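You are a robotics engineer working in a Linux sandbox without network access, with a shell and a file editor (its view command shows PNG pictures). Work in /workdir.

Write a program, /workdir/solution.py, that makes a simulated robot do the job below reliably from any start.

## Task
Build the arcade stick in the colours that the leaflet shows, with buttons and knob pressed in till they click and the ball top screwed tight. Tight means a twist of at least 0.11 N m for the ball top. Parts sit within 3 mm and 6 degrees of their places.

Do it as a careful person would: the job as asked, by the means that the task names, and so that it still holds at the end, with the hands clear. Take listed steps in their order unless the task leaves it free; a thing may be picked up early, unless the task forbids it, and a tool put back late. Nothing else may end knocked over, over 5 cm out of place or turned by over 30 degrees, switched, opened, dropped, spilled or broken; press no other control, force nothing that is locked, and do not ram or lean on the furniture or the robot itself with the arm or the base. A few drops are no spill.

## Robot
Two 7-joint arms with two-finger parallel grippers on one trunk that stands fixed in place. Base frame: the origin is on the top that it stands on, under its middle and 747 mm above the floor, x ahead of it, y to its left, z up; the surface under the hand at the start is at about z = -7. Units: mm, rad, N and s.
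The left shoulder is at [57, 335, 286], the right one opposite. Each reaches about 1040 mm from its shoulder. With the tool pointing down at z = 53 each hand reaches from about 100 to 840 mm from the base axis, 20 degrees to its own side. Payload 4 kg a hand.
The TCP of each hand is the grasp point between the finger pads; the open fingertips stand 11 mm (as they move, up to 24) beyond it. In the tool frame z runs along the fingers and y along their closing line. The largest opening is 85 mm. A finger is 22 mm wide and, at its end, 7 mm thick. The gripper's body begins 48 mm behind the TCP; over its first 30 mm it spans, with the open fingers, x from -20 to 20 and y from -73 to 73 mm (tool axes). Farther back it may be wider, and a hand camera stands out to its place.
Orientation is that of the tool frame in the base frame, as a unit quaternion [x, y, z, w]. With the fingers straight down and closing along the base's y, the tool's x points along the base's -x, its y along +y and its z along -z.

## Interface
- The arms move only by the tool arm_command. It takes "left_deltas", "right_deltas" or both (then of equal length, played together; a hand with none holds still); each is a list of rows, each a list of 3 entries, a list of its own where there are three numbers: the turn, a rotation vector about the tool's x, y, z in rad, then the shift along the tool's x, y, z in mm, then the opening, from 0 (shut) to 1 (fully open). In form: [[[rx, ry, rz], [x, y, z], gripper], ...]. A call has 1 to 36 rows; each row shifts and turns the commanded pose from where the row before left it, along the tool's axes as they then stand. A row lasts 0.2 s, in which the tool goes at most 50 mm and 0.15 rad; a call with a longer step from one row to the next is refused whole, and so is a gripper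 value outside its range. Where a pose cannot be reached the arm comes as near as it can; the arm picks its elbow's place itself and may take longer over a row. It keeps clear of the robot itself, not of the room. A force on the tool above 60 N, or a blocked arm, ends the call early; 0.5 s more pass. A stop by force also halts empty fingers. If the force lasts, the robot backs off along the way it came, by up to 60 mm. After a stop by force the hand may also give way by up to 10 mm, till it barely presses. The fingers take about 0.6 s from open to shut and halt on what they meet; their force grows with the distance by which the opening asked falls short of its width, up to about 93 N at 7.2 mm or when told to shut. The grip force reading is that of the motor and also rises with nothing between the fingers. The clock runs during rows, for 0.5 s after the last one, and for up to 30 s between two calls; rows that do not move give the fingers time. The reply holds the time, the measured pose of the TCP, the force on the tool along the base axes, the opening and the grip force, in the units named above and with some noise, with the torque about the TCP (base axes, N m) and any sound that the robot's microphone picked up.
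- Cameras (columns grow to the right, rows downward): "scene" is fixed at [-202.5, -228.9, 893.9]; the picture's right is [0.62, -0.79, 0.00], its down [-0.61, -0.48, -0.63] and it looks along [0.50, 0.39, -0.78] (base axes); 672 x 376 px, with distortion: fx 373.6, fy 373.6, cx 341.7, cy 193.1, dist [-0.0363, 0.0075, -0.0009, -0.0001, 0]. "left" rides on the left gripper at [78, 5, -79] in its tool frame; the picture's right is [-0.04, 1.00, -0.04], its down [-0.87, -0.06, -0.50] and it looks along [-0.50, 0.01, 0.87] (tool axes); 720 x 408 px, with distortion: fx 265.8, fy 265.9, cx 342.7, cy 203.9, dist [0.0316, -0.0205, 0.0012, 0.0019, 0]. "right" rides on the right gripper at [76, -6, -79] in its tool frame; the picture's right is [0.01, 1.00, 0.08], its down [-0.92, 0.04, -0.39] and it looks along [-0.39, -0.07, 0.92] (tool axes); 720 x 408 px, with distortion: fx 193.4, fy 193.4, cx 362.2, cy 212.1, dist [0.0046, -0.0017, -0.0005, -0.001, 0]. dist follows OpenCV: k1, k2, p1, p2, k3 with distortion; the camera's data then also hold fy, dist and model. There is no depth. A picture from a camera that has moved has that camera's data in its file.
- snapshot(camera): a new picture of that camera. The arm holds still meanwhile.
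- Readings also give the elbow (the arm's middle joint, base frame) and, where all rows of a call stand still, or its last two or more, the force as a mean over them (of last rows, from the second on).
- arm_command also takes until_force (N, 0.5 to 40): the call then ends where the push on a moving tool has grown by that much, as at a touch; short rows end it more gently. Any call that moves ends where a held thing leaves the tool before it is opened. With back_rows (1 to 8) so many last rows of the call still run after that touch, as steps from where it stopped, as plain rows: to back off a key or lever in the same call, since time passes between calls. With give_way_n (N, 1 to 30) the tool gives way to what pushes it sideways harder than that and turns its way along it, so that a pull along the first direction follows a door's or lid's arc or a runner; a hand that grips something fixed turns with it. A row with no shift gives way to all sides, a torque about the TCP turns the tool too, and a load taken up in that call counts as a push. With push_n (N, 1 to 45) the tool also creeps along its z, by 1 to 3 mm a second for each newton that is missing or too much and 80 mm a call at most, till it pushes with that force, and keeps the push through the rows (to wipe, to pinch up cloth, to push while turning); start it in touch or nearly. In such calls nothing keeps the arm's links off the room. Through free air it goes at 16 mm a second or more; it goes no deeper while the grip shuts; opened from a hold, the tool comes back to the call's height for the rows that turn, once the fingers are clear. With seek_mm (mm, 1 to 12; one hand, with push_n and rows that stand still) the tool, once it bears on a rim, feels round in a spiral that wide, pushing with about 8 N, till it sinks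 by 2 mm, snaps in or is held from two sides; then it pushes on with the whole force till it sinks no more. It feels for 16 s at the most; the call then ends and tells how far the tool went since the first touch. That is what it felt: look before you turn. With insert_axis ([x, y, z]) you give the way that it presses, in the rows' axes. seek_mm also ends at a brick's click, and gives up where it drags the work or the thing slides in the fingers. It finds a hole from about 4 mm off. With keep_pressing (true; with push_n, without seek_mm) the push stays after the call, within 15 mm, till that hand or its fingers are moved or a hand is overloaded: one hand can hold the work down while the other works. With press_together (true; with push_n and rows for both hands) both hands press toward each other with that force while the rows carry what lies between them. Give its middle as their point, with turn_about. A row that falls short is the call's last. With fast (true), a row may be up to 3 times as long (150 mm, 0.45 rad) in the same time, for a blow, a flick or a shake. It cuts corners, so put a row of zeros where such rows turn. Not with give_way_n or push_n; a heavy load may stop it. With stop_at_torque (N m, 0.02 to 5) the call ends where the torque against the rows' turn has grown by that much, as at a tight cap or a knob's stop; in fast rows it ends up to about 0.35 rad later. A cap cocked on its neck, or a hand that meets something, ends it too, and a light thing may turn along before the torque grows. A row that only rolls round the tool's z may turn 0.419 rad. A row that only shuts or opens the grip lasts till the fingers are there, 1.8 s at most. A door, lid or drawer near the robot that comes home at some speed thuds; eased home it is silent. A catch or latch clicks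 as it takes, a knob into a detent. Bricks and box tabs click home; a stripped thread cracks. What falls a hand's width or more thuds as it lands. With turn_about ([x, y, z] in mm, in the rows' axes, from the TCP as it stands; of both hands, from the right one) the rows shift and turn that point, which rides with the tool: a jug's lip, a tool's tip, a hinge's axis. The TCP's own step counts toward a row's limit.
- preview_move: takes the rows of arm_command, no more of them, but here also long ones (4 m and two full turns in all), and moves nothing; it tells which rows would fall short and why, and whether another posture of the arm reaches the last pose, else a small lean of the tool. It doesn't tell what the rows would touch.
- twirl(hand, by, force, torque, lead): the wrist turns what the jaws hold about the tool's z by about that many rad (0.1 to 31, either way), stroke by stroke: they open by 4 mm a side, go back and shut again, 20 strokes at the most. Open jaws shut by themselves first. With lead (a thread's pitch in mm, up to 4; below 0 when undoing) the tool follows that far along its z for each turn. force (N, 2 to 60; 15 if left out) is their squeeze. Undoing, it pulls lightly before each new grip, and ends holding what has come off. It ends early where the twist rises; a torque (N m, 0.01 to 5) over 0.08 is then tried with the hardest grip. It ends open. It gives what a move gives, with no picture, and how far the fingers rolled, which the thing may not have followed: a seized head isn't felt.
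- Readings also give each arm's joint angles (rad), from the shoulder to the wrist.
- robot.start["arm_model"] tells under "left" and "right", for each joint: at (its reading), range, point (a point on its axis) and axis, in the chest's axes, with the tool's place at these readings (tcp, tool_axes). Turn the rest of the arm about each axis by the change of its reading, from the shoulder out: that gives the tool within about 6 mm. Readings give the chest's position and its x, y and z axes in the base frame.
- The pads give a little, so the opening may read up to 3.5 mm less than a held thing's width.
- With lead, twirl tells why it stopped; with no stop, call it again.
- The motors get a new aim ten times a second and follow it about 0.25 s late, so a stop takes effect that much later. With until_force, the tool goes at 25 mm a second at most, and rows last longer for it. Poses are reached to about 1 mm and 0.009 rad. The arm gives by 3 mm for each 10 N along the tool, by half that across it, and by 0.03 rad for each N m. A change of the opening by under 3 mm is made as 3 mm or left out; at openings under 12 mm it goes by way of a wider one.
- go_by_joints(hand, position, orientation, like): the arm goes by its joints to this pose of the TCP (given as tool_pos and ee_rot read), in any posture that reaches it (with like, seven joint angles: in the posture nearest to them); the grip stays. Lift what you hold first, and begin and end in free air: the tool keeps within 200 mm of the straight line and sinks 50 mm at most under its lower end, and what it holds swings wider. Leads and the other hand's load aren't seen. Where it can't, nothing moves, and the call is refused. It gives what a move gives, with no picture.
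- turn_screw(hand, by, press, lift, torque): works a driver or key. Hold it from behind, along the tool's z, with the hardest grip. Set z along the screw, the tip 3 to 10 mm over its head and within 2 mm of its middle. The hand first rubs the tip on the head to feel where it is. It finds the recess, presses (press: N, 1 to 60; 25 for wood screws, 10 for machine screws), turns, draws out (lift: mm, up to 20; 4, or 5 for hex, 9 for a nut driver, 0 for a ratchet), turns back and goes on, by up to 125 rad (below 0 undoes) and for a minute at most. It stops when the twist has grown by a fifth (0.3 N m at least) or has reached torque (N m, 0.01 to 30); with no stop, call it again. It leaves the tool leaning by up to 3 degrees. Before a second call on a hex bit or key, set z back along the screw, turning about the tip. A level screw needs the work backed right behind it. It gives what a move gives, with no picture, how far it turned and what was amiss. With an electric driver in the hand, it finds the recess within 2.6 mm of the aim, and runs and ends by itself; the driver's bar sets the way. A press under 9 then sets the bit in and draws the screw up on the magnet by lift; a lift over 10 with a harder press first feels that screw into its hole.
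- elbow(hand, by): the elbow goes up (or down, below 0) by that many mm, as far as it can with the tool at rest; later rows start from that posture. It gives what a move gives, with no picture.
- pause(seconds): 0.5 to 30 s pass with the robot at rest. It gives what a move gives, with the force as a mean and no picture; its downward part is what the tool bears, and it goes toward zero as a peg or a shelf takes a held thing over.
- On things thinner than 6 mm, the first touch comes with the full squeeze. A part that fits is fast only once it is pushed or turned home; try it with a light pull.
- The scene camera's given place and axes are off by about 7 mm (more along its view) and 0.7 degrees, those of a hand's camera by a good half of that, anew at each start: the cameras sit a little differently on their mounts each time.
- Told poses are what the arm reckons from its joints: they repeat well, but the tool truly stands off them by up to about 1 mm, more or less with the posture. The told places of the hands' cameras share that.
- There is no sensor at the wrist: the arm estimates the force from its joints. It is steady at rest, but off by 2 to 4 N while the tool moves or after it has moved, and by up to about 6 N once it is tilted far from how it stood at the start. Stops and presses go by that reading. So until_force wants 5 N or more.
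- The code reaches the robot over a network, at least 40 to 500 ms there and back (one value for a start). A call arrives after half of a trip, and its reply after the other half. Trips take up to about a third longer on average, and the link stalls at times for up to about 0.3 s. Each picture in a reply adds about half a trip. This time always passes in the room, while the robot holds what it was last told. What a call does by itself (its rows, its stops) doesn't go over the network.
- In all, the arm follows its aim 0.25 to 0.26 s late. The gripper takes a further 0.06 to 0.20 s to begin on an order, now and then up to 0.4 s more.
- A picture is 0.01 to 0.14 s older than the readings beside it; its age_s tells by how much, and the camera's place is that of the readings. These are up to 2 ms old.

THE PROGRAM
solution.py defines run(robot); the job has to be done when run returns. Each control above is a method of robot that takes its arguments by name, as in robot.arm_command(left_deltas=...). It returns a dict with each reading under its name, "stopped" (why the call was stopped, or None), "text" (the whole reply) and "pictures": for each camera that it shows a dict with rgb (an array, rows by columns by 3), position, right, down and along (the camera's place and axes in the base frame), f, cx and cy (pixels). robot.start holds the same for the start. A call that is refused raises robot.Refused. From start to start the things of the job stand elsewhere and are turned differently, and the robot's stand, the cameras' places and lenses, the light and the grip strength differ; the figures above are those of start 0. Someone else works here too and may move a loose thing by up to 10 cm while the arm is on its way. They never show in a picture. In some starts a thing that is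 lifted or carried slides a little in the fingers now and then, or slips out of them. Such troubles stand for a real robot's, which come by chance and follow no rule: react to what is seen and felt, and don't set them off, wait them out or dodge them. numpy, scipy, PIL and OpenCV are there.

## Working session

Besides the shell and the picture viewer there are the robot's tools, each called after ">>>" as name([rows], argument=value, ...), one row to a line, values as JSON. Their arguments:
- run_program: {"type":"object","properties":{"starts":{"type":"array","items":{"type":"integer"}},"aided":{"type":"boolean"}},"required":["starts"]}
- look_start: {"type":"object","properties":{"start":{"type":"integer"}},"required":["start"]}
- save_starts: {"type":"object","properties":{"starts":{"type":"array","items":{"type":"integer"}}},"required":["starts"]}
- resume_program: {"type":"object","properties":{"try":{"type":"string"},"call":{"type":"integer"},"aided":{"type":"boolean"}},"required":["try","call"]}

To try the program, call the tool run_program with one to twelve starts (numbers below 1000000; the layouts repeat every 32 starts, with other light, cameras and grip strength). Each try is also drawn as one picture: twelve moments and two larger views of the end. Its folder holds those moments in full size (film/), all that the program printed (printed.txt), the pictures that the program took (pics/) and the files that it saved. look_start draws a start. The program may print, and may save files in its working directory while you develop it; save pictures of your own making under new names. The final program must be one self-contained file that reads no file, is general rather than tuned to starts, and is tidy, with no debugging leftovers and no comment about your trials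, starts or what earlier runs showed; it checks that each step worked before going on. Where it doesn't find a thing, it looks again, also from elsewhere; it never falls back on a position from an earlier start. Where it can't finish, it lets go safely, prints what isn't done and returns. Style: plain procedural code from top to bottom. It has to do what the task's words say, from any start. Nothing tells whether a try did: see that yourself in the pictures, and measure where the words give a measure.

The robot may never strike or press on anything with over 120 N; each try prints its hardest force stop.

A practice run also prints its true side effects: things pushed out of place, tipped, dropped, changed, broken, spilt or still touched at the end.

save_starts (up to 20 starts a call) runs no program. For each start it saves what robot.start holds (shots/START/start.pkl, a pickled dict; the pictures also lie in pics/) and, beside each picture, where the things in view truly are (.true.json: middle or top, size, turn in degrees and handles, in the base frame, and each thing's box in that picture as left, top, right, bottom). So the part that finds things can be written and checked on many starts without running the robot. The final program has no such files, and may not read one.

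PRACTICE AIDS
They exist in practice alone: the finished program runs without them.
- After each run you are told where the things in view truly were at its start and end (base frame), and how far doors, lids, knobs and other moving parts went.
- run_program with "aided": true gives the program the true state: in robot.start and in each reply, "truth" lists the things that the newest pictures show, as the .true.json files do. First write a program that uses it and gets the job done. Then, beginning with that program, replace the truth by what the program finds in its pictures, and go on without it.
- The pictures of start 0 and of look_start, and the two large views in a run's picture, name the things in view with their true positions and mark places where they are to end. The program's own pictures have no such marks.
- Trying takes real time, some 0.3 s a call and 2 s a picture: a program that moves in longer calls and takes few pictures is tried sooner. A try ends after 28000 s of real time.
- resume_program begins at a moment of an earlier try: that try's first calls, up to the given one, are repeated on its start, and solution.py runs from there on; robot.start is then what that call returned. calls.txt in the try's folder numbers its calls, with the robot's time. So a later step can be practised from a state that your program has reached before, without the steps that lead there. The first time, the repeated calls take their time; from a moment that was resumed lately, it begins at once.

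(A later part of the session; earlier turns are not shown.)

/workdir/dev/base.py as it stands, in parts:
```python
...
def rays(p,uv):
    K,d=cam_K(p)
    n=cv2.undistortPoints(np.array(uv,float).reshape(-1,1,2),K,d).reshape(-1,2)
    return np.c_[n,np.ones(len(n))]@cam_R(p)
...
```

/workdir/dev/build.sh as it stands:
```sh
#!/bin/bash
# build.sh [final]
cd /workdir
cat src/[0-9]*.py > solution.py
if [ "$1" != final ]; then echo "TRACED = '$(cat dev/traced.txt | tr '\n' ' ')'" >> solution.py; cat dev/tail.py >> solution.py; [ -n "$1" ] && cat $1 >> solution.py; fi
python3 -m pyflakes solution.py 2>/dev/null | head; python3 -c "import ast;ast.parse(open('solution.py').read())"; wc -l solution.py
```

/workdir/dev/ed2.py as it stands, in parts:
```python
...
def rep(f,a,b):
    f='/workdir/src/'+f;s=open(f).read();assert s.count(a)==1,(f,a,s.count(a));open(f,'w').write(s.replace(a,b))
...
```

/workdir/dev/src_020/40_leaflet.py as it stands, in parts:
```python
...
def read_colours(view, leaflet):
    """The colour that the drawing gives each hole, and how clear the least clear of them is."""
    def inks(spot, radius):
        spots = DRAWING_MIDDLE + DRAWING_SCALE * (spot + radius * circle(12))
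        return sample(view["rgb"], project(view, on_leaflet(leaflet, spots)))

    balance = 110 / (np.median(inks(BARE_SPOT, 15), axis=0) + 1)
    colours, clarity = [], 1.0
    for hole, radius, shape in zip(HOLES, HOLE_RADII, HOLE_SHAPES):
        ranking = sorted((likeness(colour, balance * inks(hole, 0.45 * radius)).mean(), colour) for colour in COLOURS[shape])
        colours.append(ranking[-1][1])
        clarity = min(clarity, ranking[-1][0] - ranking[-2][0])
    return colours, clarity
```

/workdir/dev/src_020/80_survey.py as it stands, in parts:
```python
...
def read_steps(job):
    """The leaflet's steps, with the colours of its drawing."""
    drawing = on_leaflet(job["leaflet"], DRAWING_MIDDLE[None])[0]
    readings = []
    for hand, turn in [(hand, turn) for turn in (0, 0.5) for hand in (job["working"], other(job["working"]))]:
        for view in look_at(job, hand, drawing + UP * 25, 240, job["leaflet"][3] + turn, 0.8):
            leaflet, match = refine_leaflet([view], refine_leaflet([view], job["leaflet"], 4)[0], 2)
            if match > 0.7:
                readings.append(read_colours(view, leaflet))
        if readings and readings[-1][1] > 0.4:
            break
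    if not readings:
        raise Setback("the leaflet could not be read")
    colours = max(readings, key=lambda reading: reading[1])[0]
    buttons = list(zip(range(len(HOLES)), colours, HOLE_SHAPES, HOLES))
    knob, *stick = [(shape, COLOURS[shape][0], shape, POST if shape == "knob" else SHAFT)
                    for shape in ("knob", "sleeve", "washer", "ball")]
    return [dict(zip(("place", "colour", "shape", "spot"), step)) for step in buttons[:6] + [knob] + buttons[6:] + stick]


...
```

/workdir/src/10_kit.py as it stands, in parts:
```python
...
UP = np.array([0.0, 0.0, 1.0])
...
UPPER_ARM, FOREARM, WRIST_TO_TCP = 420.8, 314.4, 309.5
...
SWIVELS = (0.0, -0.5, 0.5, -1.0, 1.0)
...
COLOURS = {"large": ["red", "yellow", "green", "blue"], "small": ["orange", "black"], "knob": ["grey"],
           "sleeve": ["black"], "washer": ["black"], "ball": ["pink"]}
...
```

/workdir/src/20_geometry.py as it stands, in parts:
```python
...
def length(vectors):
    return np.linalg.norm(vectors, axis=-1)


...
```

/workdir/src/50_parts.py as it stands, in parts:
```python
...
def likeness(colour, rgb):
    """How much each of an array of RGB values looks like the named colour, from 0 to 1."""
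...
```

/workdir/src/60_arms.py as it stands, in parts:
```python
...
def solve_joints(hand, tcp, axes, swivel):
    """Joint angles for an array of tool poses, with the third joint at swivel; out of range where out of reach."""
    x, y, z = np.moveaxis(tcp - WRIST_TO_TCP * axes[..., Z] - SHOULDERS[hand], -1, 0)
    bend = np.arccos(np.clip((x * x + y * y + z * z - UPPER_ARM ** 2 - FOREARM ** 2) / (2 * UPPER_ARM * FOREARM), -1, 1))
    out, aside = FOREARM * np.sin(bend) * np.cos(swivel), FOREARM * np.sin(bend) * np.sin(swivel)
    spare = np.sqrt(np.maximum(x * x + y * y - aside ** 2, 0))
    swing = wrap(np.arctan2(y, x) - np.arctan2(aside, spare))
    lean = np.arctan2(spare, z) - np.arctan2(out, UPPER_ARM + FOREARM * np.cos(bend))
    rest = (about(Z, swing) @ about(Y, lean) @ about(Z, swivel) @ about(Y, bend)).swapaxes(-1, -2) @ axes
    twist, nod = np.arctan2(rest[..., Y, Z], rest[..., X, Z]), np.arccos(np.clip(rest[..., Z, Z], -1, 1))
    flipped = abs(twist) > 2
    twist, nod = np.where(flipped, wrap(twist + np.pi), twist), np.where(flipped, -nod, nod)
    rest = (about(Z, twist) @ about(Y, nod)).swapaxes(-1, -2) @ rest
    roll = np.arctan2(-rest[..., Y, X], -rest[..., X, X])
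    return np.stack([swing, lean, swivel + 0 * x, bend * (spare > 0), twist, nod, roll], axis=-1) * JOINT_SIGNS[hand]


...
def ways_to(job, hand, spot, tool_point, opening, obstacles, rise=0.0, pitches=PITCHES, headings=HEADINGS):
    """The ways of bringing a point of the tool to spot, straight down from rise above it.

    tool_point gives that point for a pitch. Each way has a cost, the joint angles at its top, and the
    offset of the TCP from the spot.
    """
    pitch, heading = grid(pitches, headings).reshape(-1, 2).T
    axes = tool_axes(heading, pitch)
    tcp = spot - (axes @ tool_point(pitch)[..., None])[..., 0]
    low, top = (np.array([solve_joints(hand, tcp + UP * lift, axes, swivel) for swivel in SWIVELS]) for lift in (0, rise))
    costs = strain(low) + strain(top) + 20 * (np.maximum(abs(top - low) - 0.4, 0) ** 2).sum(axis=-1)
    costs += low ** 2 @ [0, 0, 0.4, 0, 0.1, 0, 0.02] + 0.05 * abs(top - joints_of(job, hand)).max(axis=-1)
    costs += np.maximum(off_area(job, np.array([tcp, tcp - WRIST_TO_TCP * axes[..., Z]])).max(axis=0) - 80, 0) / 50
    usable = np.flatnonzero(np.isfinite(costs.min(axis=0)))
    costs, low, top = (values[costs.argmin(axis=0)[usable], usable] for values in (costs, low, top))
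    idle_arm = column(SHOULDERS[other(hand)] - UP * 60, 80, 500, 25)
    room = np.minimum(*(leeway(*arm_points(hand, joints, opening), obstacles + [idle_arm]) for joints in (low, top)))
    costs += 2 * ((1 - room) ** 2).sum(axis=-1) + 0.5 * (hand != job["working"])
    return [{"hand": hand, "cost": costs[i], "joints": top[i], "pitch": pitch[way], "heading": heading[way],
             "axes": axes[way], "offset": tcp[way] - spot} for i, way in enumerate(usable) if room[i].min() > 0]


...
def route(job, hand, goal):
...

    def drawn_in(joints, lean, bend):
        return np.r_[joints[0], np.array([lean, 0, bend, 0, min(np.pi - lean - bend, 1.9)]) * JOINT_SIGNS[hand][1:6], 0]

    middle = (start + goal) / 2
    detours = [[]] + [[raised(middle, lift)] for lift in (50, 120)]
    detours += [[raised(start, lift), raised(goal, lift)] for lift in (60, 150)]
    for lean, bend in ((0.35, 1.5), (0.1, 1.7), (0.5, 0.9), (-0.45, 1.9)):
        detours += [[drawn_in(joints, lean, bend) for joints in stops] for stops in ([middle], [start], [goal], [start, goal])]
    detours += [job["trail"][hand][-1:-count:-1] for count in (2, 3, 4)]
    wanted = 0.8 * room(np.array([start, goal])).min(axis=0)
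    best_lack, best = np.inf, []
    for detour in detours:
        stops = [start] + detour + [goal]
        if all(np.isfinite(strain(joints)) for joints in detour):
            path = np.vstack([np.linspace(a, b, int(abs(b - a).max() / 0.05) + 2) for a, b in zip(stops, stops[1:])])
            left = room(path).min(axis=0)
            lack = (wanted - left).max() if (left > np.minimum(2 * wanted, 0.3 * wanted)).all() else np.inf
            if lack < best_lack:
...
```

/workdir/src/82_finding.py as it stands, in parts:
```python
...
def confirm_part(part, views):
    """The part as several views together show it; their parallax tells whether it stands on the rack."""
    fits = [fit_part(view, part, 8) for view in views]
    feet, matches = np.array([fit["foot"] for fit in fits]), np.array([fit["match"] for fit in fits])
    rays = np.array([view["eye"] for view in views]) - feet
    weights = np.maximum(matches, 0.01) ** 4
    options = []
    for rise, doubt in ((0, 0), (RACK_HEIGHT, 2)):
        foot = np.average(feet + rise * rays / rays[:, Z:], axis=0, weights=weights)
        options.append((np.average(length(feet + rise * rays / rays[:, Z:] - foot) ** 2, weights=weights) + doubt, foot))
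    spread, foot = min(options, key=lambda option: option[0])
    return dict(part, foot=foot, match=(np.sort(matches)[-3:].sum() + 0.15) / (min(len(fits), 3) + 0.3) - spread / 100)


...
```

```bash
cd /workdir && cp -r src dev/src_025 && cat > dev/e.py <<'EOF'
exec(open('dev/ed2.py').read())
rep('src/40_leaflet.py', """        ranking = sorted((likeness(colour, balance * inks(hole, 0.45 * radius)).mean(), colour) for colour in COLOURS[shape])
""", """        ink = balance * inks(hole, 0.45 * radius)
        ranking = sorted((likeness(colour, ink).mean(), colour) for colour in COLOURS[shape])
""")
rep('src/60_arms.py', """    bend = np.arccos(np.clip((x * x + y * y + z * z - UPPER_ARM ** 2 - FOREARM ** 2) / (2 * UPPER_ARM * FOREARM), -1, 1))
""", """    stretch = (x * x + y * y + z * z - UPPER_ARM ** 2 - FOREARM ** 2) / (2 * UPPER_ARM * FOREARM)
    bend = np.arccos(np.clip(stretch, -1, 1))
""")
rep('src/60_arms.py', """    low, top = (np.array([solve_joints(hand, tcp + UP * lift, axes, swivel) for swivel in SWIVELS]) for lift in (0, rise))
""", """    low, top = (np.array([solve_joints(hand, tcp + UP * lift, axes, swivel) for swivel in SWIVELS])
                for lift in (0, rise))
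""")
rep('src/60_arms.py', """        detours += [[drawn_in(joints, lean, bend) for joints in stops] for stops in ([middle], [start], [goal], [start, goal])]
""", """        detours += [[drawn_in(joints, lean, bend) for joints in stops]
                    for stops in ([middle], [start], [goal], [start, goal])]
""")
rep('src/80_survey.py', """    return [dict(zip(("place", "colour", "shape", "spot"), step)) for step in buttons[:6] + [knob] + buttons[6:] + stick]
""", """    steps = buttons[:6] + [knob] + buttons[6:] + stick
    return [dict(zip(("place", "colour", "shape", "spot"), step)) for step in steps]
""")
rep('src/82_finding.py', """        foot = np.average(feet + rise * rays / rays[:, Z:], axis=0, weights=weights)
        options.append((np.average(length(feet + rise * rays / rays[:, Z:] - foot) ** 2, weights=weights) + doubt, foot))
""", """        raised = feet + rise * rays / rays[:, Z:]
        foot = np.average(raised, axis=0, weights=weights)
        options.append((np.average(length(raised - foot) ** 2, weights=weights) + doubt, foot))
""")
EOF
cat dev/ed2.py; python3 dev/e.py; awk 'length>120 {print FILENAME": "FNR}' src/*.py; dev/build.sh; cat dev/tail.py | head -80; cat dev/sum.py
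```

```text
import os;os.chdir('/workdir')
def rep(f,a,b):
    f='/workdir/src/'+f;s=open(f).read();assert s.count(a)==1,(f,a,s.count(a));open(f,'w').write(s.replace(a,b))
def func(f,name,new):
    import re
    f='/workdir/src/'+f;s=open(f).read();m=re.search(r'^def %s\(.*?(?=^\n\n|\Z)'%name,s,re.S|re.M);assert m,name
    open(f,'w').write(s[:m.start()]+new.strip('\n')+'\n'+s[m.end():] if new else s[:m.start()]+s[m.end()+2:])
src/40_leaflet.py: 79
src/60_arms.py: 17
src/60_arms.py: 154
src/60_arms.py: 191
src/80_survey.py: 110
src/82_finding.py: 28
1817 solution.py

# ======== dev only ========
_run = run
import time as _time, resource as _res; _T0 = _time.time()
def _fmt(x, d=0):
    if isinstance(x, dict):
        if 'robot' in x: return 'job'
        if 'profile' in x: return '<%s %s %s %.2f%s>' % (x['colour'], x['shape'], _fmt(x['foot']), x.get('match', 0), '' if x['axis'][2] > .9999 else ' tilt %d az %d' % (np.degrees(np.arccos(np.clip(x['axis'][2], -1, 1))), np.degrees(np.arctan2(x['axis'][1], x['axis'][0]))))
        if 'slopes' in x: return 'view%s' % x.get('n', '')
        return '{' + ' '.join(f'{k}={_fmt(v, d+1)}' for k, v in x.items() if k not in ('axes', 'offset', 'joints', 'spot')) + '}'
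    if isinstance(x, np.ndarray):
        return np.array2string(x, precision=2, suppress_small=True, max_line_width=999).replace('  ', ' ') if x.size <= 8 else 'arr'
    if isinstance(x, (list, tuple)):
        return '[' + ', '.join(_fmt(v, d+1) for v in x) + ']' if len(x) <= 4 or all(isinstance(v, str) for v in x) else f'list{len(x)}' + (_fmt(x[:3]) if isinstance(x[0], dict) and 'profile' in x[0] else '')
    if isinstance(x, float): return f'{x:.2f}'
    return str(x)
class _Rec:
    def __init__(s, robot):
        s.r = robot; s.start = robot.start; s.Refused = robot.Refused; s.calls = [('start', {}, robot.start)]
    def __getattr__(s, name):
        def call(**k):
            if _time.time() - _T0 > globals().get('LIMIT', 3000): raise TimeoutError('dev time limit')
            try: r = getattr(s.r, name)(**k)
            except s.Refused as e:
                print('   !refused', name, e, file=_LOG); raise
            s.calls.append((name, k, {a: b for a, b in r.items() if a not in ('pictures', 'text', 'truth')}))
            if name != 'snapshot':
                h = k.get('hand') or ('left' if 'left_deltas' in k else 'right')
                o = {a: b for a, b in k.items() if a not in ('hand', 'position', 'like', 'orientation') and 'deltas' not in a}
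                if h + '_tool_pos' in r:
                    print('  ' * _DEPTH[0] + f'#{len(s.calls)-1}', name[:5], h[0], _fmt(o) if o else '', r[h + '_tool_pos'], 'F', r[h + '_force'], 'w', r[h + '_width'], 'T', r[h + '_wrist_torque'][2], 't', r['t'], r.get('heard') or '', (r['stopped'] or '').replace('the force on the tool changed by as much as was asked', 'TOUCH').split('; the commanded')[0], file=_LOG, flush=True)
            else: print('  ' * _DEPTH[0] + f'#{len(s.calls)-1} snap', k['camera'], file=_LOG)
            return r
        return call
_DEPTH = [0]; _STATES = []; _POSES = []; _REC = []
def _trace(name):
    f = globals()[name]
    def g(*a, **k):
        import copy
        print('  ' * _DEPTH[0] + '>', name, ' '.join(_fmt(x) for x in a if _fmt(x) != 'job'), file=_LOG)
        _DEPTH[0] += 1
        try: r = f(*a, **k)
        except Exception as e:
            print('  ' * _DEPTH[0] + '!!', name, repr(e), file=_LOG); raise
        finally:
            _DEPTH[0] -= 1
            if a and isinstance(a[0], dict) and 'robot' in a[0] and name != 'follow_case':
                _STATES.append((name, len(a[0]['robot'].calls), copy.deepcopy({k: v for k, v in a[0].items() if k not in ('robot', 'views', 'readings', 'trail')})))
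        if name == 'fit_pose': _POSES.append((_REC[0].calls.__len__(), len(a[0]), a[1], a[2], r)); print('  ' * _DEPTH[0] + 'JUDGED %.2f' % judged(a[0], r)['match'], file=_LOG)
        if r is not None: print('  ' * _DEPTH[0] + '<', name, _fmt(r), file=_LOG)
        return r
    globals()[name] = g
for _n in TRACED.split():
    if _n in globals(): _trace(_n)
def run(robot):
    global _LOG
    import traceback, pickle, time
    _LOG = open('log.txt', 'w'); rec = _Rec(robot); t = time.time(); _REC.append(rec)
    try: _run(rec)
    except Exception:
        traceback.print_exc(file=_LOG); print('CRASH', traceback.format_exc()[-300:])
    print('real', time.time() - t, 'cpu', time.process_time(), 'MB', _res.getrusage(0).ru_maxrss // 1024, file=_LOG); _LOG.close()
    pickle.dump(_POSES, open('poses.pkl', 'wb'))
    pickle.dump((rec.calls, _STATES), open('rec.pkl', 'wb'))
exec(open('/workdir/dev/load.py').read());exec(open('/workdir/dev/logrun.py').read())
for d in sorted(glob.glob(f'runs/{sys.argv[1]}*')):
    try: g=Log(d[5:])
    except Exception as e: print(d,repr(e));continue
    print('==',d[9:],'cal',[float(nums(g.L[i])[-1]) for i in g.find('< calibrate ')],' '.join(x.split('.')[0] for x in g.L[-2].split()),'tight',[g.L[i].split()[-1][0] for i in g.find('< twists')])
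    S=g.find('> do_step')+[len(g.L)]
    for a,b in zip(S,S[1:]):
        ev=[]
        for i in range(a,b):
            l=g.L[i]
            if '< search' in l: p=g.parts(i)[0];ev.append('%d:S(%.2f t%d z%d)'%(i,p['match'],np.degrees(np.arccos(p['axis'][2])),lowest(p)-g.table))
            if '> set_down' in l: ev.append('D')
            if '< insert False' in l: ev.append('%d:miss'%i)
            if 'passed its limit' in l and '#' in l: ev.append('%d:FORCE'%i)
            if l.startswith('    !!') and 'FORCED' not in l: ev.append('[%s]'%(l.split("'")[1].replace('the ','').replace('part ','').replace('did ','').replace('arm stopped on its way: stopped','')[:30] if "'" in l else l[:40]))
        if ev: print('  ',g.L[a][17:-1].replace('colour=','').replace('shape=',''),' '.join(ev[:14]),'...'*(len(ev)>14))Traceback (most recent call last):
  File "/workdir/dev/e.py", line 2, in <module>
    rep('src/40_leaflet.py', """        ranking = sorted((likeness(colour, balance * inks(hole, 0.45 * radius)).mean(), colour) for colour in COLOURS[shape])
    ~~~^^^^^^^^^^^^^^^^^^^^^^^^^^^^^^^^^^^^^^^^^^^^^^^^^^^^^^^^^^^^^^^^^^^^^^^^^^^^^^^^^^^^^^^^^^^^^^^^^^^^^^^^^^^^^^^^^^^^^^^^^^^^^^^^^^^^^^^^^^^^^^^^^^^^^^
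    """, """        ink = balance * inks(hole, 0.45 * radius)
    ^^^^^^^^^^^^^^^^^^^^^^^^^^^^^^^^^^^^^^^^^^^^^^^^^^^^^^^^^
            ranking = sorted((likeness(colour, ink).mean(), colour) for colour in COLOURS[shape])
            ^^^^^^^^^^^^^^^^^^^^^^^^^^^^^^^^^^^^^^^^^^^^^^^^^^^^^^^^^^^^^^^^^^^^^^^^^^^^^^^^^^^^^
    """)
    ^^^^
  File "<string>", line 3, in rep
FileNotFoundError: [Errno 2] No such file or directory: '/workdir/src/src/40_leaflet.py'
```

```bash
cd /workdir && sed -i "s#rep('src/#rep('#" dev/e.py && python3 dev/e.py; awk 'length>120 {print FILENAME": "FNR}' src/*.py; dev/build.sh
```

```text
1823 solution.py
```

>>> run_program(starts=[200,202,203,205,206,209,210,213,215,220,221,223])

```text
start 200: the program ran to its end; ended at 1530 s after 543 calls; force stops 0; side effects: none; picture: runs/025_start200/film.png
truly, at the start (base frame, mm): arcade stick case middle [331.0, -47.0, 38.0], turned -89.0 degrees; shaft sleeve middle [468.0, -230.0, 9.0], turned 169.0 degrees; dust washer middle [383.0, -340.0, 15.0], turned 77.0 degrees; large red button middle [290.0, 192.0, 9.0], turned 136.0 degrees; large yellow button middle [456.0, 316.0, 9.0], turned 91.0 degrees; large green button middle [462.0, 224.0, 9.0], turned 122.0 degrees; large blue button middle [225.0, 231.0, 9.0], turned -159.0 degrees; large blue button middle [355.0, 295.0, 9.0], turned -157.0 degrees; large green button middle [465.0, -68.0, 9.0], turned 85.0 degrees; large yellow button middle [365.0, 168.0, 9.0], turned -147.0 degrees; large red button middle [448.0, 158.0, 9.0], turned 170.0 degrees; small orange button middle [197.0, -308.0, 7.0], turned -148.0 degrees; small black button middle [167.0, -5.0, 7.0], turned 14.0 degrees; small black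 button middle [189.0, -480.0, 7.0], turned 47.0 degrees; small black button middle [195.0, -181.0, 7.0], turned 80.0 degrees; small black button middle [294.0, -307.0, 7.0], turned 6.0 degrees
truly, at the end (base frame, mm): arcade stick case middle [331.0, -46.0, 38.0], turned -88.0 degrees; shaft sleeve middle [312.0, 41.0, 56.0], turned 98.0 degrees; dust washer middle [312.0, 41.0, 44.0], turned -15.0 degrees; large red button middle [333.0, -43.0, 37.0], turned 79.0 degrees; large yellow button middle [311.0, -113.0, 37.0], turned -15.0 degrees; large green button middle [348.0, -112.0, 37.0], turned 77.0 degrees; large blue button middle [343.0, -148.0, 37.0], turned -147.0 degrees; large blue button middle [296.0, -44.0, 37.0], turned 126.0 degrees; large green button middle [310.0, -78.0, 37.0], turned -10.0 degrees; large yellow button middle [347.0, -77.0, 37.0], turned 137.0 degrees; large red button middle [306.0, -149.0, 37.0], turned 63.0 degrees; small orange button middle [399.0, -152.0, 38.0], turned -44.0 degrees; small black button middle [395.0, -19.0, 38.0], turned 37.0 degrees; small black button middle [398.0, -119.0, 38.0], turned 42.0 degrees; small black button middle [397.0, -85.0, 38.0], turned 154.0 degrees; small black button middle [396.0, -52.0, 38.0], turned -11.0 degrees
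orange small button for hole 1: the fingers did not close on the part
black sleeve: the right arm stopped on its way: stopped (right hand): the held thing left the tool; the commanded pose is now the measured one
The stick is built.

start 202: the program ran to its end; ended at 1049 s after 432 calls; force stops 0; side effects: none; picture: runs/025_start202/film.png
truly, at the start (base frame, mm): arcade stick case middle [278.0, -94.0, 37.0], turned 19.0 degrees; shaft sleeve middle [255.0, -259.0, 6.0], turned -124.0 degrees; dust washer middle [412.0, -312.0, 13.0], turned 97.0 degrees; large yellow button middle [204.0, 109.0, 6.0], turned -17.0 degrees; large blue button middle [296.0, 380.0, 6.0], turned 10.0 degrees; large green button middle [341.0, 275.0, 6.0], turned -142.0 degrees; large red button middle [333.0, 86.0, 6.0], turned -168.0 degrees; large red button middle [424.0, 288.0, 6.0], turned -138.0 degrees; large green button middle [360.0, 150.0, 6.0], turned -138.0 degrees; large blue button middle [118.0, 198.0, 6.0], turned -9.0 degrees; large yellow button middle [255.0, 274.0, 6.0], turned 126.0 degrees; small orange button middle [77.0, -180.0, 4.0], turned 131.0 degrees; small black button middle [496.0, -249.0, 4.0], turned -21.0 degrees; small black button middle [216.0, -328.0, 4.0], turned -142.0 degrees; small black button middle [488.0, -127.0, 4.0], turned -135.0 degrees; small black button middle [491.0, -195.0, 4.0], turned -4.0 degrees
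truly, at the end (base frame, mm): arcade stick case middle [281.0, -97.0, 37.0], turned 16.0 degrees; shaft sleeve middle [199.0, -140.0, 56.0], turned -26.0 degrees; dust washer middle [199.0, -140.0, 43.0], turned -178.0 degrees; large yellow button middle [277.0, -96.0, 36.0], turned -9.0 degrees; large blue button middle [354.0, -100.0, 36.0], turned 66.0 degrees; large green button middle [319.0, -110.0, 36.0], turned 167.0 degrees; large red button middle [380.0, -58.0, 36.0], turned -95.0 degrees; large red button middle [288.0, -133.0, 36.0], turned -96.0 degrees; large green button middle [344.0, -62.0, 36.0], turned -9.0 degrees; large blue button middle [308.0, -73.0, 36.0], turned 72.0 degrees; large yellow button middle [391.0, -95.0, 36.0], turned 162.0 degrees; small orange button middle [203.0, -50.0, 37.0], turned 72.0 degrees; small black button middle [337.0, -11.0, 37.0], turned -131.0 degrees; small black button middle [237.0, -40.0, 37.0], turned -117.0 degrees; small black button middle [270.0, -30.0, 37.0], turned 27.0 degrees; small black button middle [303.0, -20.0, 37.0], turned 20.0 degrees
The stick is built.

start 203: the program ran to its end; ended at 1080 s after 449 calls; force stops 0; side effects: none; picture: runs/025_start203/film.png
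truly, at the start (base frame, mm): arcade stick case middle [329.0, 257.0, 42.0], turned -90.0 degrees; shaft sleeve middle [303.0, 80.0, 12.0], turned -90.0 degrees; dust washer middle [359.0, -12.0, 18.0], turned -112.0 degrees; large red button middle [186.0, 502.0, 12.0], turned -154.0 degrees; large blue button middle [105.0, 620.0, 12.0], turned 104.0 degrees; large green button middle [320.0, 608.0, 12.0], turned 113.0 degrees; large yellow button middle [240.0, 571.0, 12.0], turned 96.0 degrees; large yellow button middle [467.0, -72.0, 12.0], turned -91.0 degrees; large green button middle [195.0, 305.0, 12.0], turned 52.0 degrees; large blue button middle [257.0, -69.0, 12.0], turned -149.0 degrees; large red button middle [200.0, 89.0, 12.0], turned -22.0 degrees; small orange button middle [240.0, 57.0, 10.0], turned -67.0 degrees; small black button middle [178.0, 212.0, 10.0], turned -141.0 degrees; small black button middle [455.0, 31.0, 10.0], turned -154.0 degrees; small black button middle [422.0, 500.0, 10.0], turned 111.0 degrees; small black button middle [442.0, 573.0, 10.0], turned 9.0 degrees
truly, at the end (base frame, mm): arcade stick case middle [393.0, 328.0, 42.0], turned -90.0 degrees; shaft sleeve middle [375.0, 416.0, 60.0], turned -105.0 degrees; dust washer middle [375.0, 416.0, 47.0], turned -127.0 degrees; large red button middle [365.0, 226.0, 40.0], turned 54.0 degrees; large blue button middle [371.0, 261.0, 40.0], turned 16.0 degrees; large green button middle [408.0, 261.0, 40.0], turned 144.0 degrees; large yellow button middle [357.0, 332.0, 40.0], turned 20.0 degrees; large yellow button middle [403.0, 226.0, 40.0], turned 28.0 degrees; large green button middle [371.0, 297.0, 40.0], turned 5.0 degrees; large blue button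 middle [408.0, 297.0, 40.0], turned -149.0 degrees; large red button middle [394.0, 332.0, 40.0], turned -22.0 degrees; small orange button middle [458.0, 220.0, 42.0], turned -65.0 degrees; small black button middle [458.0, 254.0, 42.0], turned -125.0 degrees; small black button middle [457.0, 354.0, 42.0], turned 176.0 degrees; small black button middle [458.0, 287.0, 42.0], turned 95.0 degrees; small black button middle [458.0, 321.0, 42.0], turned -50.0 degrees
The stick is built.

start 205: the program ran to its end; ended at 1508 s after 654 calls; force stops 0; side effects: none; picture: runs/025_start205/film.png
truly, at the start (base frame, mm): arcade stick case middle [303.0, 163.0, 37.0], turned -88.0 degrees; shaft sleeve middle [118.0, 60.0, 6.0], turned -133.0 degrees; dust washer middle [414.0, -128.0, 12.0], turned 79.0 degrees; large red button middle [262.0, 485.0, 6.0], turned -110.0 degrees; large blue button middle [164.0, 351.0, 6.0], turned -122.0 degrees; large green button middle [401.0, 368.0, 6.0], turned -106.0 degrees; large yellow button middle [314.0, 358.0, 6.0], turned -18.0 degrees; large yellow button middle [419.0, 442.0, 6.0], turned -98.0 degrees; large green button middle [413.0, 591.0, 6.0], turned -106.0 degrees; large blue button middle [464.0, 158.0, 6.0], turned 23.0 degrees; large red button middle [116.0, 461.0, 6.0], turned -122.0 degrees; small orange button middle [123.0, -7.0, 4.0], turned -147.0 degrees; small black button middle [94.0, 186.0, 4.0], turned -15.0 degrees; small black button middle [223.0, -18.0, 4.0], turned 82.0 degrees; small black button middle [465.0, 35.0, 4.0], turned -3.0 degrees; small black button middle [324.0, -18.0, 4.0], turned 0.0 degrees
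truly, at the end (base frame, mm): arcade stick case middle [302.0, 163.0, 37.0], turned -89.0 degrees; shaft sleeve middle [283.0, 254.0, 55.0], turned 105.0 degrees; dust washer middle [284.0, 254.0, 42.0], turned -13.0 degrees; large red button middle [304.0, 167.0, 35.0], turned 123.0 degrees; large blue button middle [280.0, 94.0, 35.0], turned 70.0 degrees; large green button middle [319.0, 95.0, 35.0], turned -78.0 degrees; large yellow button middle [313.0, 58.0, 35.0], turned -22.0 degrees; large yellow button middle [265.0, 167.0, 35.0], turned -160.0 degrees; large green button middle [280.0, 131.0, 35.0], turned 119.0 degrees; large blue button middle [318.0, 131.0, 35.0], turned -5.0 degrees; large red button middle [275.0, 58.0, 35.0], turned 70.0 degrees; small orange button middle [368.0, 225.0, 37.0], turned 105.0 degrees; small black button middle [370.0, 87.0, 37.0], turned 133.0 degrees; small black button middle [369.0, 156.0, 37.0], turned 78.0 degrees; small black button middle [370.0, 122.0, 37.0], turned 58.0 degrees; small black button middle [369.0, 191.0, 37.0], turned -6.0 degrees
black small button for hole 5: the fingers did not close on the part
grey knob: no arm can get there
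The stick is built.

start 206: the program ran to its end; ended at 1001 s after 519 calls; force stops 0; side effects: none; picture: runs/025_start206/film.png
truly, at the start (base frame, mm): arcade stick case middle [227.0, -21.0, 43.0], turned 170.0 degrees; shaft sleeve middle [462.0, -343.0, 12.0], turned 1.0 degrees; dust washer middle [323.0, -250.0, 19.0], turned 91.0 degrees; large red button middle [420.0, 302.0, 12.0], turned 99.0 degrees; large yellow button middle [381.0, 413.0, 12.0], turned 98.0 degrees; large green button middle [287.0, 286.0, 12.0], turned 65.0 degrees; large blue button middle [85.0, 237.0, 12.0], turned -50.0 degrees; large blue button middle [214.0, 279.0, 12.0], turned 109.0 degrees; large green button middle [307.0, 158.0, 12.0], turned 141.0 degrees; large yellow button middle [408.0, 202.0, 12.0], turned -102.0 degrees; large red button middle [407.0, 144.0, 12.0], turned 173.0 degrees; small orange button middle [104.0, -197.0, 10.0], turned 10.0 degrees; small black button middle [392.0, -317.0, 10.0], turned 107.0 degrees; small black button middle [125.0, -255.0, 10.0], turned -61.0 degrees; small black button middle [425.0, 88.0, 10.0], turned 47.0 degrees; small black button middle [433.0, -86.0, 10.0], turned -144.0 degrees
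truly, at the end (base frame, mm): arcade stick case middle [227.0, -21.0, 43.0], turned 170.0 degrees; shaft sleeve middle [321.0, -20.0, 62.0], turned -122.0 degrees; dust washer middle [321.0, -20.0, 49.0], turned -19.0 degrees; large red button middle [128.0, 26.0, 42.0], turned 86.0 degrees; large yellow button middle [163.0, 13.0, 42.0], turned 63.0 degrees; large green button middle [199.0, 7.0, 42.0], turned 2.0 degrees; large blue button middle [238.0, 14.0, 42.0], turned -69.0 degrees; large blue button middle [121.0, -13.0, 42.0], turned 74.0 degrees; large green button middle [156.0, -25.0, 42.0], turned 166.0 degrees; large yellow button middle [192.0, -31.0, 42.0], turned 163.0 degrees; large red button middle [231.0, -24.0, 42.0], turned 94.0 degrees; small orange button middle [105.0, -68.0, 43.0], turned -51.0 degrees; small black button middle [174.0, -81.0, 43.0], turned -169.0 degrees; small black button middle [139.0, -74.0, 43.0], turned -110.0 degrees; small black button middle [242.0, -93.0, 43.0], turned -76.0 degrees; small black button middle [208.0, -87.0, 43.0], turned -179.0 degrees
The stick is built.

start 209: the program ran to its end; ended at 1168 s after 484 calls; force stops 0; side effects: none; picture: runs/025_start209/film.png
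truly, at the start (base frame, mm): arcade stick case middle [280.0, 255.0, 37.0], turned -83.0 degrees; shaft sleeve middle [353.0, -110.0, 8.0], turned -113.0 degrees; dust washer middle [285.0, -11.0, 14.0], turned 95.0 degrees; large red button middle [407.0, 590.0, 8.0], turned 17.0 degrees; large yellow button middle [76.0, 36.0, 8.0], turned 105.0 degrees; large green button middle [510.0, -132.0, 8.0], turned 165.0 degrees; large blue button middle [96.0, 694.0, 8.0], turned -57.0 degrees; large blue button middle [353.0, 95.0, 8.0], turned -116.0 degrees; large green button middle [48.0, 489.0, 8.0], turned 66.0 degrees; large yellow button middle [380.0, 486.0, 8.0], turned -59.0 degrees; large red button middle [254.0, 511.0, 8.0], turned -97.0 degrees; small orange button middle [157.0, 115.0, 6.0], turned -29.0 degrees; small black button middle [211.0, 598.0, 6.0], turned -122.0 degrees; small black button middle [291.0, 430.0, 6.0], turned -7.0 degrees; small black button middle [250.0, 421.0, 6.0], turned -98.0 degrees; small black button middle [133.0, 219.0, 6.0], turned 22.0 degrees
truly, at the end (base frame, mm): arcade stick case middle [279.0, 252.0, 37.0], turned -86.0 degrees; shaft sleeve middle [255.0, 336.0, 54.0], turned -172.0 degrees; dust washer middle [255.0, 335.0, 42.0], turned -19.0 degrees; large red button middle [259.0, 151.0, 36.0], turned 56.0 degrees; large yellow button middle [262.0, 186.0, 36.0], turned 7.0 degrees; large green button middle [298.0, 189.0, 36.0], turned -174.0 degrees; large blue button middle [244.0, 253.0, 36.0], turned 174.0 degrees; large blue button middle [295.0, 154.0, 36.0], turned -109.0 degrees; large green button middle [260.0, 220.0, 36.0], turned -122.0 degrees; large yellow button middle [296.0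, 223.0, 36.0], turned 38.0 degrees; large red button middle [280.0, 256.0, 36.0], turned -147.0 degrees; small orange button middle [349.0, 153.0, 37.0], turned -97.0 degrees; small black button middle [340.0, 282.0, 37.0], turned 97.0 degrees; small black button middle [347.0, 185.0, 37.0], turned -1.0 degrees; small black button middle [344.0, 217.0, 37.0], turned -91.0 degrees; small black button middle [342.0, 250.0, 37.0], turned -16.0 degrees
The stick is built.

start 210: the program ran to its end; ended at 1081 s after 488 calls; force stops 0; side effects: none; picture: runs/025_start210/film.png
truly, at the start (base frame, mm): arcade stick case middle [339.0, -13.0, 41.0], turned 103.0 degrees; shaft sleeve middle [490.0, 32.0, 9.0], turned 133.0 degrees; dust washer middle [289.0, -299.0, 16.0], turned 82.0 degrees; large red button middle [425.0, 252.0, 9.0], turned 52.0 degrees; large blue button middle [485.0, 335.0, 9.0], turned -101.0 degrees; large green button middle [244.0, 393.0, 9.0], turned -94.0 degrees; large yellow button middle [92.0, 185.0, 9.0], turned 74.0 degrees; large yellow button middle [107.0, 42.0, 9.0], turned -21.0 degrees; large blue button middle [286.0, 322.0, 9.0], turned 162.0 degrees; large red button middle [228.0, 238.0, 9.0], turned 99.0 degrees; small orange button middle [375.0, -248.0, 7.0], turned 137.0 degrees; small black button middle [174.0, 1.0, 7.0], turned 75.0 degrees; small black button middle [208.0, -286.0, 7.0], turned 83.0 degrees; small black button middle [401.0, -381.0, 7.0], turned -110.0 degrees; small black button middle [137.0, -93.0, 7.0], turned -31.0 degrees; small orange button middle [489.0, -303.0, 7.0], turned 25.0 degrees
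truly, at the end (base frame, mm): arcade stick case middle [339.0, -13.0, 41.0], turned 103.0 degrees; shaft sleeve middle [378.0, -101.0, 61.0], turned 76.0 degrees; dust washer middle [378.0, -101.0, 47.0], turned -110.0 degrees; large red button middle [344.0, 101.0, 40.0], turned -82.0 degrees; large blue button middle [346.0, 63.0, 40.0], turned -22.0 degrees; large green button middle [307.0, 54.0, 40.0], turned 116.0 degrees; large yellow button middle [305.0, 92.0, 40.0], turned 61.0 degrees; large yellow button middle [377.0, -8.0, 40.0], turned 130.0 degrees; large green button middle [355.0, 26.0, 40.0], turned -55.0 degrees; large blue button middle [316.0, 17.0, 40.0], turned -136.0 degrees; large red button middle [338.0, -17.0, 40.0], turned 153.0 degrees; small orange button middle [285.0, -90.0, 41.0], turned -164.0 degrees; small black button middle [269.0, -20.0, 41.0], turned -178.0 degrees; small black button middle [261.0, 15.0, 41.0], turned 24.0 degrees; small black button middle [253.0, 50.0, 41.0], turned -162.0 degrees; small black button middle [277.0, -55.0, 41.0], turned 93.0 degrees
The stick is built.

start 213: the program ran to its end; ended at 1600 s after 633 calls; force stops 0; side effects: none; picture: runs/025_start213/film.png
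truly, at the start (base frame, mm): arcade stick case middle [341.0, 96.0, 46.0], turned -91.0 degrees; shaft sleeve middle [362.0, -318.0, 14.0], turned -32.0 degrees; dust washer middle [396.0, -159.0, 21.0], turned -111.0 degrees; large red button middle [406.0, 400.0, 13.0], turned -68.0 degrees; large yellow button middle [320.0, -196.0, 13.0], turned 147.0 degrees; large green button middle [167.0, 414.0, 13.0], turned -85.0 degrees; large blue button middle [263.0, -238.0, 13.0], turned -114.0 degrees; large blue button middle [274.0, 410.0, 13.0], turned 158.0 degrees; large green button middle [270.0, -164.0, 13.0], turned -169.0 degrees; large yellow button middle [204.0, 121.0, 13.0], turned -23.0 degrees; large red button middle [211.0, 441.0, 13.0], turned -58.0 degrees; small orange button middle [275.0, 343.0, 12.0], turned -170.0 degrees; small black button middle [475.0, -186.0, 12.0], turned -56.0 degrees; small black button middle [470.0, -254.0, 12.0], turned 170.0 degrees; small black button middle [148.0, -172.0, 12.0], turned 160.0 degrees; small black button middle [437.0, 330.0, 12.0], turned 85.0 degrees
truly, at the end (base frame, mm): arcade stick case middle [341.0, 96.0, 46.0], turned -91.0 degrees; shaft sleeve middle [324.0, 192.0, 66.0], turned -91.0 degrees; dust washer middle [324.0, 193.0, 52.0], turned 145.0 degrees; large red button middle [343.0, 100.0, 45.0], turned -81.0 degrees; large yellow button middle [357.0, 62.0, 45.0], turned 149.0 degrees; large green button middle [316.0, 62.0, 45.0], turned 139.0 degrees; large blue button middle [349.0, -15.0, 45.0], turned 14.0 degrees; large blue button middle [303.0, 101.0, 45.0], turned 129.0 degrees; large green button middle [356.0, 23.0, 45.0], turned -34.0 degrees; large yellow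 button middle [316.0, 24.0, 45.0], turned -30.0 degrees; large red button middle [308.0, -15.0, 45.0], turned -147.0 degrees; small orange button middle [409.0, -23.0, 46.0], turned -107.0 degrees; small black button middle [410.0, 14.0, 46.0], turned -170.0 degrees; small black button middle [411.0, 50.0, 46.0], turned 172.0 degrees; small black button middle [412.0, 123.0, 46.0], turned 116.0 degrees; small black button middle [411.0, 86.0, 46.0], turned 57.0 degrees
orange small button for hole 6: the fingers did not close on the part
grey knob: the part did not go into its seat
The stick is built.

start 215: the program ran to its end; ended at 1367 s after 572 calls; force stops 0; side effects: none; picture: runs/025_start215/film.png
truly, at the start (base frame, mm): arcade stick case middle [364.0, 14.0, 40.0], turned -92.0 degrees; shaft sleeve middle [121.0, -38.0, 9.0], turned -67.0 degrees; dust washer middle [336.0, -286.0, 15.0], turned -92.0 degrees; large red button middle [69.0, 64.0, 8.0], turned -102.0 degrees; large yellow button middle [231.0, 319.0, 8.0], turned 105.0 degrees; large green button middle [116.0, -239.0, 8.0], turned 45.0 degrees; large blue button middle [137.0, 37.0, 8.0], turned -83.0 degrees; large blue button middle [515.0, -387.0, 8.0], turned 57.0 degrees; large green button middle [475.0, 345.0, 8.0], turned 73.0 degrees; large yellow button middle [461.0, 234.0, 8.0], turned -12.0 degrees; large red button middle [369.0, 233.0, 8.0], turned 26.0 degrees; small orange button middle [117.0, -175.0, 7.0], turned -74.0 degrees; small black button middle [349.0, 335.0, 7.0], turned -19.0 degrees; small black button middle [192.0, -208.0, 7.0], turned -39.0 degrees; small black button middle [359.0, 446.0, 7.0], turned -123.0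 degrees; small black button middle [255.0, -302.0, 7.0], turned -87.0 degrees
truly, at the end (base frame, mm): arcade stick case middle [364.0, 14.0, 40.0], turned -92.0 degrees; shaft sleeve middle [349.0, 106.0, 59.0], turned -124.0 degrees; dust washer middle [349.0, 106.0, 45.0], turned 179.0 degrees; large red button middle [331.0, -92.0, 38.0], turned -52.0 degrees; large yellow button middle [379.0, -20.0, 38.0], turned 1.0 degrees; large green button middle [340.0, -19.0, 38.0], turned -10.0 degrees; large blue button middle [370.0, -94.0, 38.0], turned -2.0 degrees; large blue button middle [327.0, 19.0, 38.0], turned -165.0 degrees; large green button middle [378.0, -57.0, 38.0], turned 107.0 degrees; large yellow button middle [339.0, -56.0, 38.0], turned -68.0 degrees; large red button middle [366.0, 17.0, 38.0], turned -33.0 degrees; small orange button middle [434.0, 73.0, 40.0], turned 154.0 degrees; small black button middle [429.0, -67.0, 40.0], turned 56.0 degrees; small black button middle [432.0, 3.0, 40.0], turned -64.0 degrees; small black button middle [431.0, -32.0, 40.0], turned 99.0 degrees; small black button middle [433.0, 38.0, 40.0], turned -130.0 degrees
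black small button for hole 2: the fingers did not close on the part
The stick is built.

start 220: the program ran to its end; ended at 1160 s after 563 calls; force stops 0; side effects: none; picture: runs/025_start220/film.png
truly, at the start (base frame, mm): arcade stick case middle [325.0, 44.0, 46.0], turned -10.0 degrees; shaft sleeve middle [173.0, -128.0, 15.0], turned -149.0 degrees; dust washer middle [393.0, -183.0, 21.0], turned 75.0 degrees; large red button middle [249.0, 409.0, 14.0], turned -42.0 degrees; large blue button middle [455.0, 385.0, 14.0], turned -34.0 degrees; large green button middle [338.0, 185.0, 14.0], turned 71.0 degrees; large yellow button middle [52.0, -177.0, 14.0], turned -58.0 degrees; large yellow button middle [466.0, -281.0, 14.0], turned -163.0 degrees; large green button middle [325.0, 430.0, 14.0], turned -44.0 degrees; large blue button middle [397.0, 166.0, 14.0], turned -54.0 degrees; large red button middle [165.0, 285.0, 14.0], turned 161.0 degrees; small orange button middle [223.0, -140.0, 13.0], turned 117.0 degrees; small black button middle [449.0, -346.0, 13.0], turned 25.0 degrees; small black button middle [278.0, -166.0, 13.0], turned 63.0 degrees; small black button middle [253.0, 300.0, 13.0], turned -130.0 degrees; small black button middle [182.0, 195.0, 13.0], turned -50.0 degrees
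truly, at the end (base frame, mm): arcade stick case middle [321.0, 44.0, 46.0], turned -11.0 degrees; shaft sleeve middle [226.0, 45.0, 65.0], turned -95.0 degrees; dust washer middle [226.0, 44.0, 52.0], turned 133.0 degrees; large red button middle [318.0, 46.0, 45.0], turned -93.0 degrees; large blue button middle [386.0, 7.0, 45.0], turned 40.0 degrees; large green button middle [394.0, 46.0, 45.0], turned 154.0 degrees; large yellow button middle [310.0, 8.0, 45.0], turned -122.0 degrees; large yellow button middle [430.0, 32.0, 45.0], turned -63.0 degrees; large green button middle [349.0, 14.0, 45.0], turned -78.0 degrees; large blue button middle [357.0, 53.0, 45.0], turned -99.0 degrees; large red button middle [422.0, -7.0, 45.0], turned 112.0 degrees; small orange button middle [273.0, 124.0, 46.0], turned 95.0 degrees; small black button middle [343.0, 110.0, 46.0], turned 48.0 degrees; small black button middle [308.0, 117.0, 46.0], turned 116.0 degrees; small black button middle [378.0, 103.0, 46.0], turned -177.0 degrees; small black button middle [413.0, 96.0, 46.0], turned 168.0 degrees
The stick is built.

start 221: the program ran to its end; ended at 1280 s after 558 calls; force stops 0; side effects: none; picture: runs/025_start221/film.png
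truly, at the start (base frame, mm): arcade stick case middle [293.0, 70.0, 35.0], turned -91.0 degrees; shaft sleeve middle [107.0, -233.0, 6.0], turned -74.0 degrees; dust washer middle [308.0, -179.0, 12.0], turned 84.0 degrees; large red button middle [296.0, 352.0, 5.0], turned -20.0 degrees; large yellow button middle [458.0, 275.0, 5.0], turned -35.0 degrees; large green button middle [312.0, 538.0, 5.0], turned -90.0 degrees; large blue button middle [149.0, 377.0, 5.0], turned -173.0 degrees; large green button middle [436.0, 115.0, 5.0], turned -43.0 degrees; large yellow button middle [353.0, 468.0, 5.0], turned -121.0 degrees; large red button middle [362.0, 339.0, 5.0], turned -69.0 degrees; small orange button middle [145.0, 93.0, 4.0], turned -134.0 degrees; small black button middle [44.0, -186.0, 4.0], turned -63.0 degrees; small black button middle [141.0, 27.0, 4.0], turned 151.0 degrees; small black button middle [185.0, -138.0, 4.0], turned -128.0 degrees; small black button middle [418.0, -230.0, 4.0], turned 18.0 degrees; small orange button middle [240.0, -126.0, 4.0], turned 81.0 degrees
truly, at the end (base frame, mm): arcade stick case middle [293.0, 70.0, 35.0], turned -91.0 degrees; shaft sleeve middle [278.0, 158.0, 53.0], turned 157.0 degrees; dust washer middle [278.0, 158.0, 41.0], turned 71.0 degrees; large red button middle [295.0, 74.0, 34.0], turned -108.0 degrees; large yellow button middle [307.0, 39.0, 34.0], turned -79.0 degrees; large green button middle [270.0, 40.0, 34.0], turned 152.0 degrees; large blue button middle [258.0, 75.0, 34.0], turned 158.0 degrees; large blue button middle [300.0, -31.0, 34.0], turned 52.0 degrees; large green button middle [306.0, 4.0, 34.0], turned -56.0 degrees; large yellow button middle [269.0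, 4.0, 34.0], turned -164.0 degrees; large red button middle [263.0, -31.0, 34.0], turned -68.0 degrees; small orange button middle [355.0, -39.0, 35.0], turned -72.0 degrees; small black button middle [355.0, -5.0, 35.0], turned -78.0 degrees; small black button middle [356.0, 28.0, 35.0], turned 62.0 degrees; small black button middle [358.0, 94.0, 35.0], turned -142.0 degrees; small black button middle [357.0, 61.0, 35.0], turned -27.0 degrees
black small button for hole 5: the fingers did not close on the part
The stick is built.

start 223: the program ran to its end; ended at 1040 s after 439 calls; force stops 0; side effects: none; picture: runs/025_start223/film.png
truly, at the start (base frame, mm): arcade stick case middle [290.0, -21.0, 41.0], turned -88.0 degrees; shaft sleeve middle [82.0, -180.0, 11.0], turned -37.0 degrees; dust washer middle [360.0, -310.0, 17.0], turned 100.0 degrees; large red button middle [250.0, 341.0, 11.0], turned 114.0 degrees; large yellow button middle [22.0, 90.0, 11.0], turned 69.0 degrees; large green button middle [425.0, 91.0, 11.0], turned -91.0 degrees; large blue button middle [265.0, 233.0, 11.0], turned -165.0 degrees; large blue button middle [432.0, 390.0, 11.0], turned -132.0 degrees; large green button middle [151.0, 282.0, 11.0], turned 139.0 degrees; large yellow button middle [433.0, 323.0, 11.0], turned -47.0 degrees; large red button middle [123.0, 46.0, 11.0], turned -114.0 degrees; small orange button middle [260.0, -203.0, 9.0], turned -77.0 degrees; small black button middle [487.0, -407.0, 9.0], turned 146.0 degrees; small black button middle [111.0, -128.0, 9.0], turned -68.0 degrees; small black button middle [176.0, -418.0, 9.0], turned -124.0 degrees; small black button middle [432.0, -106.0, 9.0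], turned 61.0 degrees
truly, at the end (base frame, mm): arcade stick case middle [289.0, -19.0, 41.0], turned -88.0 degrees; shaft sleeve middle [268.0, 67.0, 59.0], turned -144.0 degrees; dust washer middle [268.0, 67.0, 46.0], turned 84.0 degrees; large red button middle [266.0, -122.0, 39.0], turned 110.0 degrees; large yellow button middle [270.0, -87.0, 39.0], turned -10.0 degrees; large green button middle [307.0, -85.0, 39.0], turned 176.0 degrees; large blue button middle [254.0, -17.0, 39.0], turned 103.0 degrees; large blue button middle [303.0, -121.0, 39.0], turned -117.0 degrees; large green button middle [269.0, -52.0, 39.0], turned 169.0 degrees; large yellow button middle [306.0, -50.0, 39.0], turned -20.0 degrees; large red button middle [291.0, -16.0, 39.0], turned 170.0 degrees; small orange button middle [358.0, -124.0, 41.0], turned 85.0 degrees; small black button middle [356.0, -58.0, 41.0], turned -51.0 degrees; small black button middle [353.0, 9.0, 41.0], turned -56.0 degrees; small black button middle [357.0, -91.0, 41.0], turned -7.0 degrees; small black button middle [354.0, -24.0, 41.0], turned 149.0 degrees
The stick is built.
```

```bash
cd /workdir && python3 dev/sum.py 025
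```

```text
== start200 cal [0.14, 0.16, 0.16, 0.19] real 1271 cpu 67 MB 471 tight ['T']
   0 orange small [fingers not close on part] 167:S(0.65 t0 z0) 
   sleeve black sleeve [right  (right hand): held thin] 685:S(0.87 t90 z0) D 735:S(0.95 t0 z-1) 
== start202 cal [0.24, 0.22, 0.18, 0.18] real 958 cpu 33 MB 427 tight ['T']
== start203 cal [82.21, 0.25, 0.25, 0.2, 0.2] real 976 cpu 33 MB 434 tight ['T']
== start205 cal [0.16, 0.18, 0.49, 0.54] real 1360 cpu 118 MB 498 tight ['T']
   4 black small [fingers not close on part] 301:S(0.76 t0 z0) 
   knob grey knob [no arm can get there] 523:S(0.49 t0 z0) 
== start206 cal [0.24, 0.2, 0.29, 0.59] real 962 cpu 33 MB 491 tight ['T']
== start209 cal [0.11, 0.12, 0.3, 0.31] real 1099 cpu 66 MB 377 tight ['T']
== start210 cal [0.19, 0.21, 0.15, 0.17] real 1038 cpu 35 MB 509 tight ['T']
== start213 cal [0.15, 0.16, 0.22, 0.22] real 1423 cpu 133 MB 483 tight ['T']
   5 orange small [fingers not close on part] 300:S(0.65 t0 z-1) 
   knob grey knob 348:miss 358:miss 368:miss [not go into its seat] D 578:S(0.44 t90 z0) D 635:S(0.67 t0 z0) 
== start215 cal [0.17, 0.2, 0.15, 0.16] real 1274 cpu 46 MB 456 tight ['T']
   1 black small [fingers not close on part] 167:S(0.94 t0 z0) 
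== start220 cal [0.25, 0.26, 0.17, 0.16] real 1184 cpu 36 MB 420 tight ['T']
== start221 cal [0.2, 0.23, 0.22, 0.3] real 1194 cpu 52 MB 518 tight ['T']
   4 black small [fingers not close on part] 292:S(0.90 t0 z0) 
== start223 cal [0.13, 0.18, 0.14, 0.16] real 961 cpu 34 MB 516 tight ['T']
```

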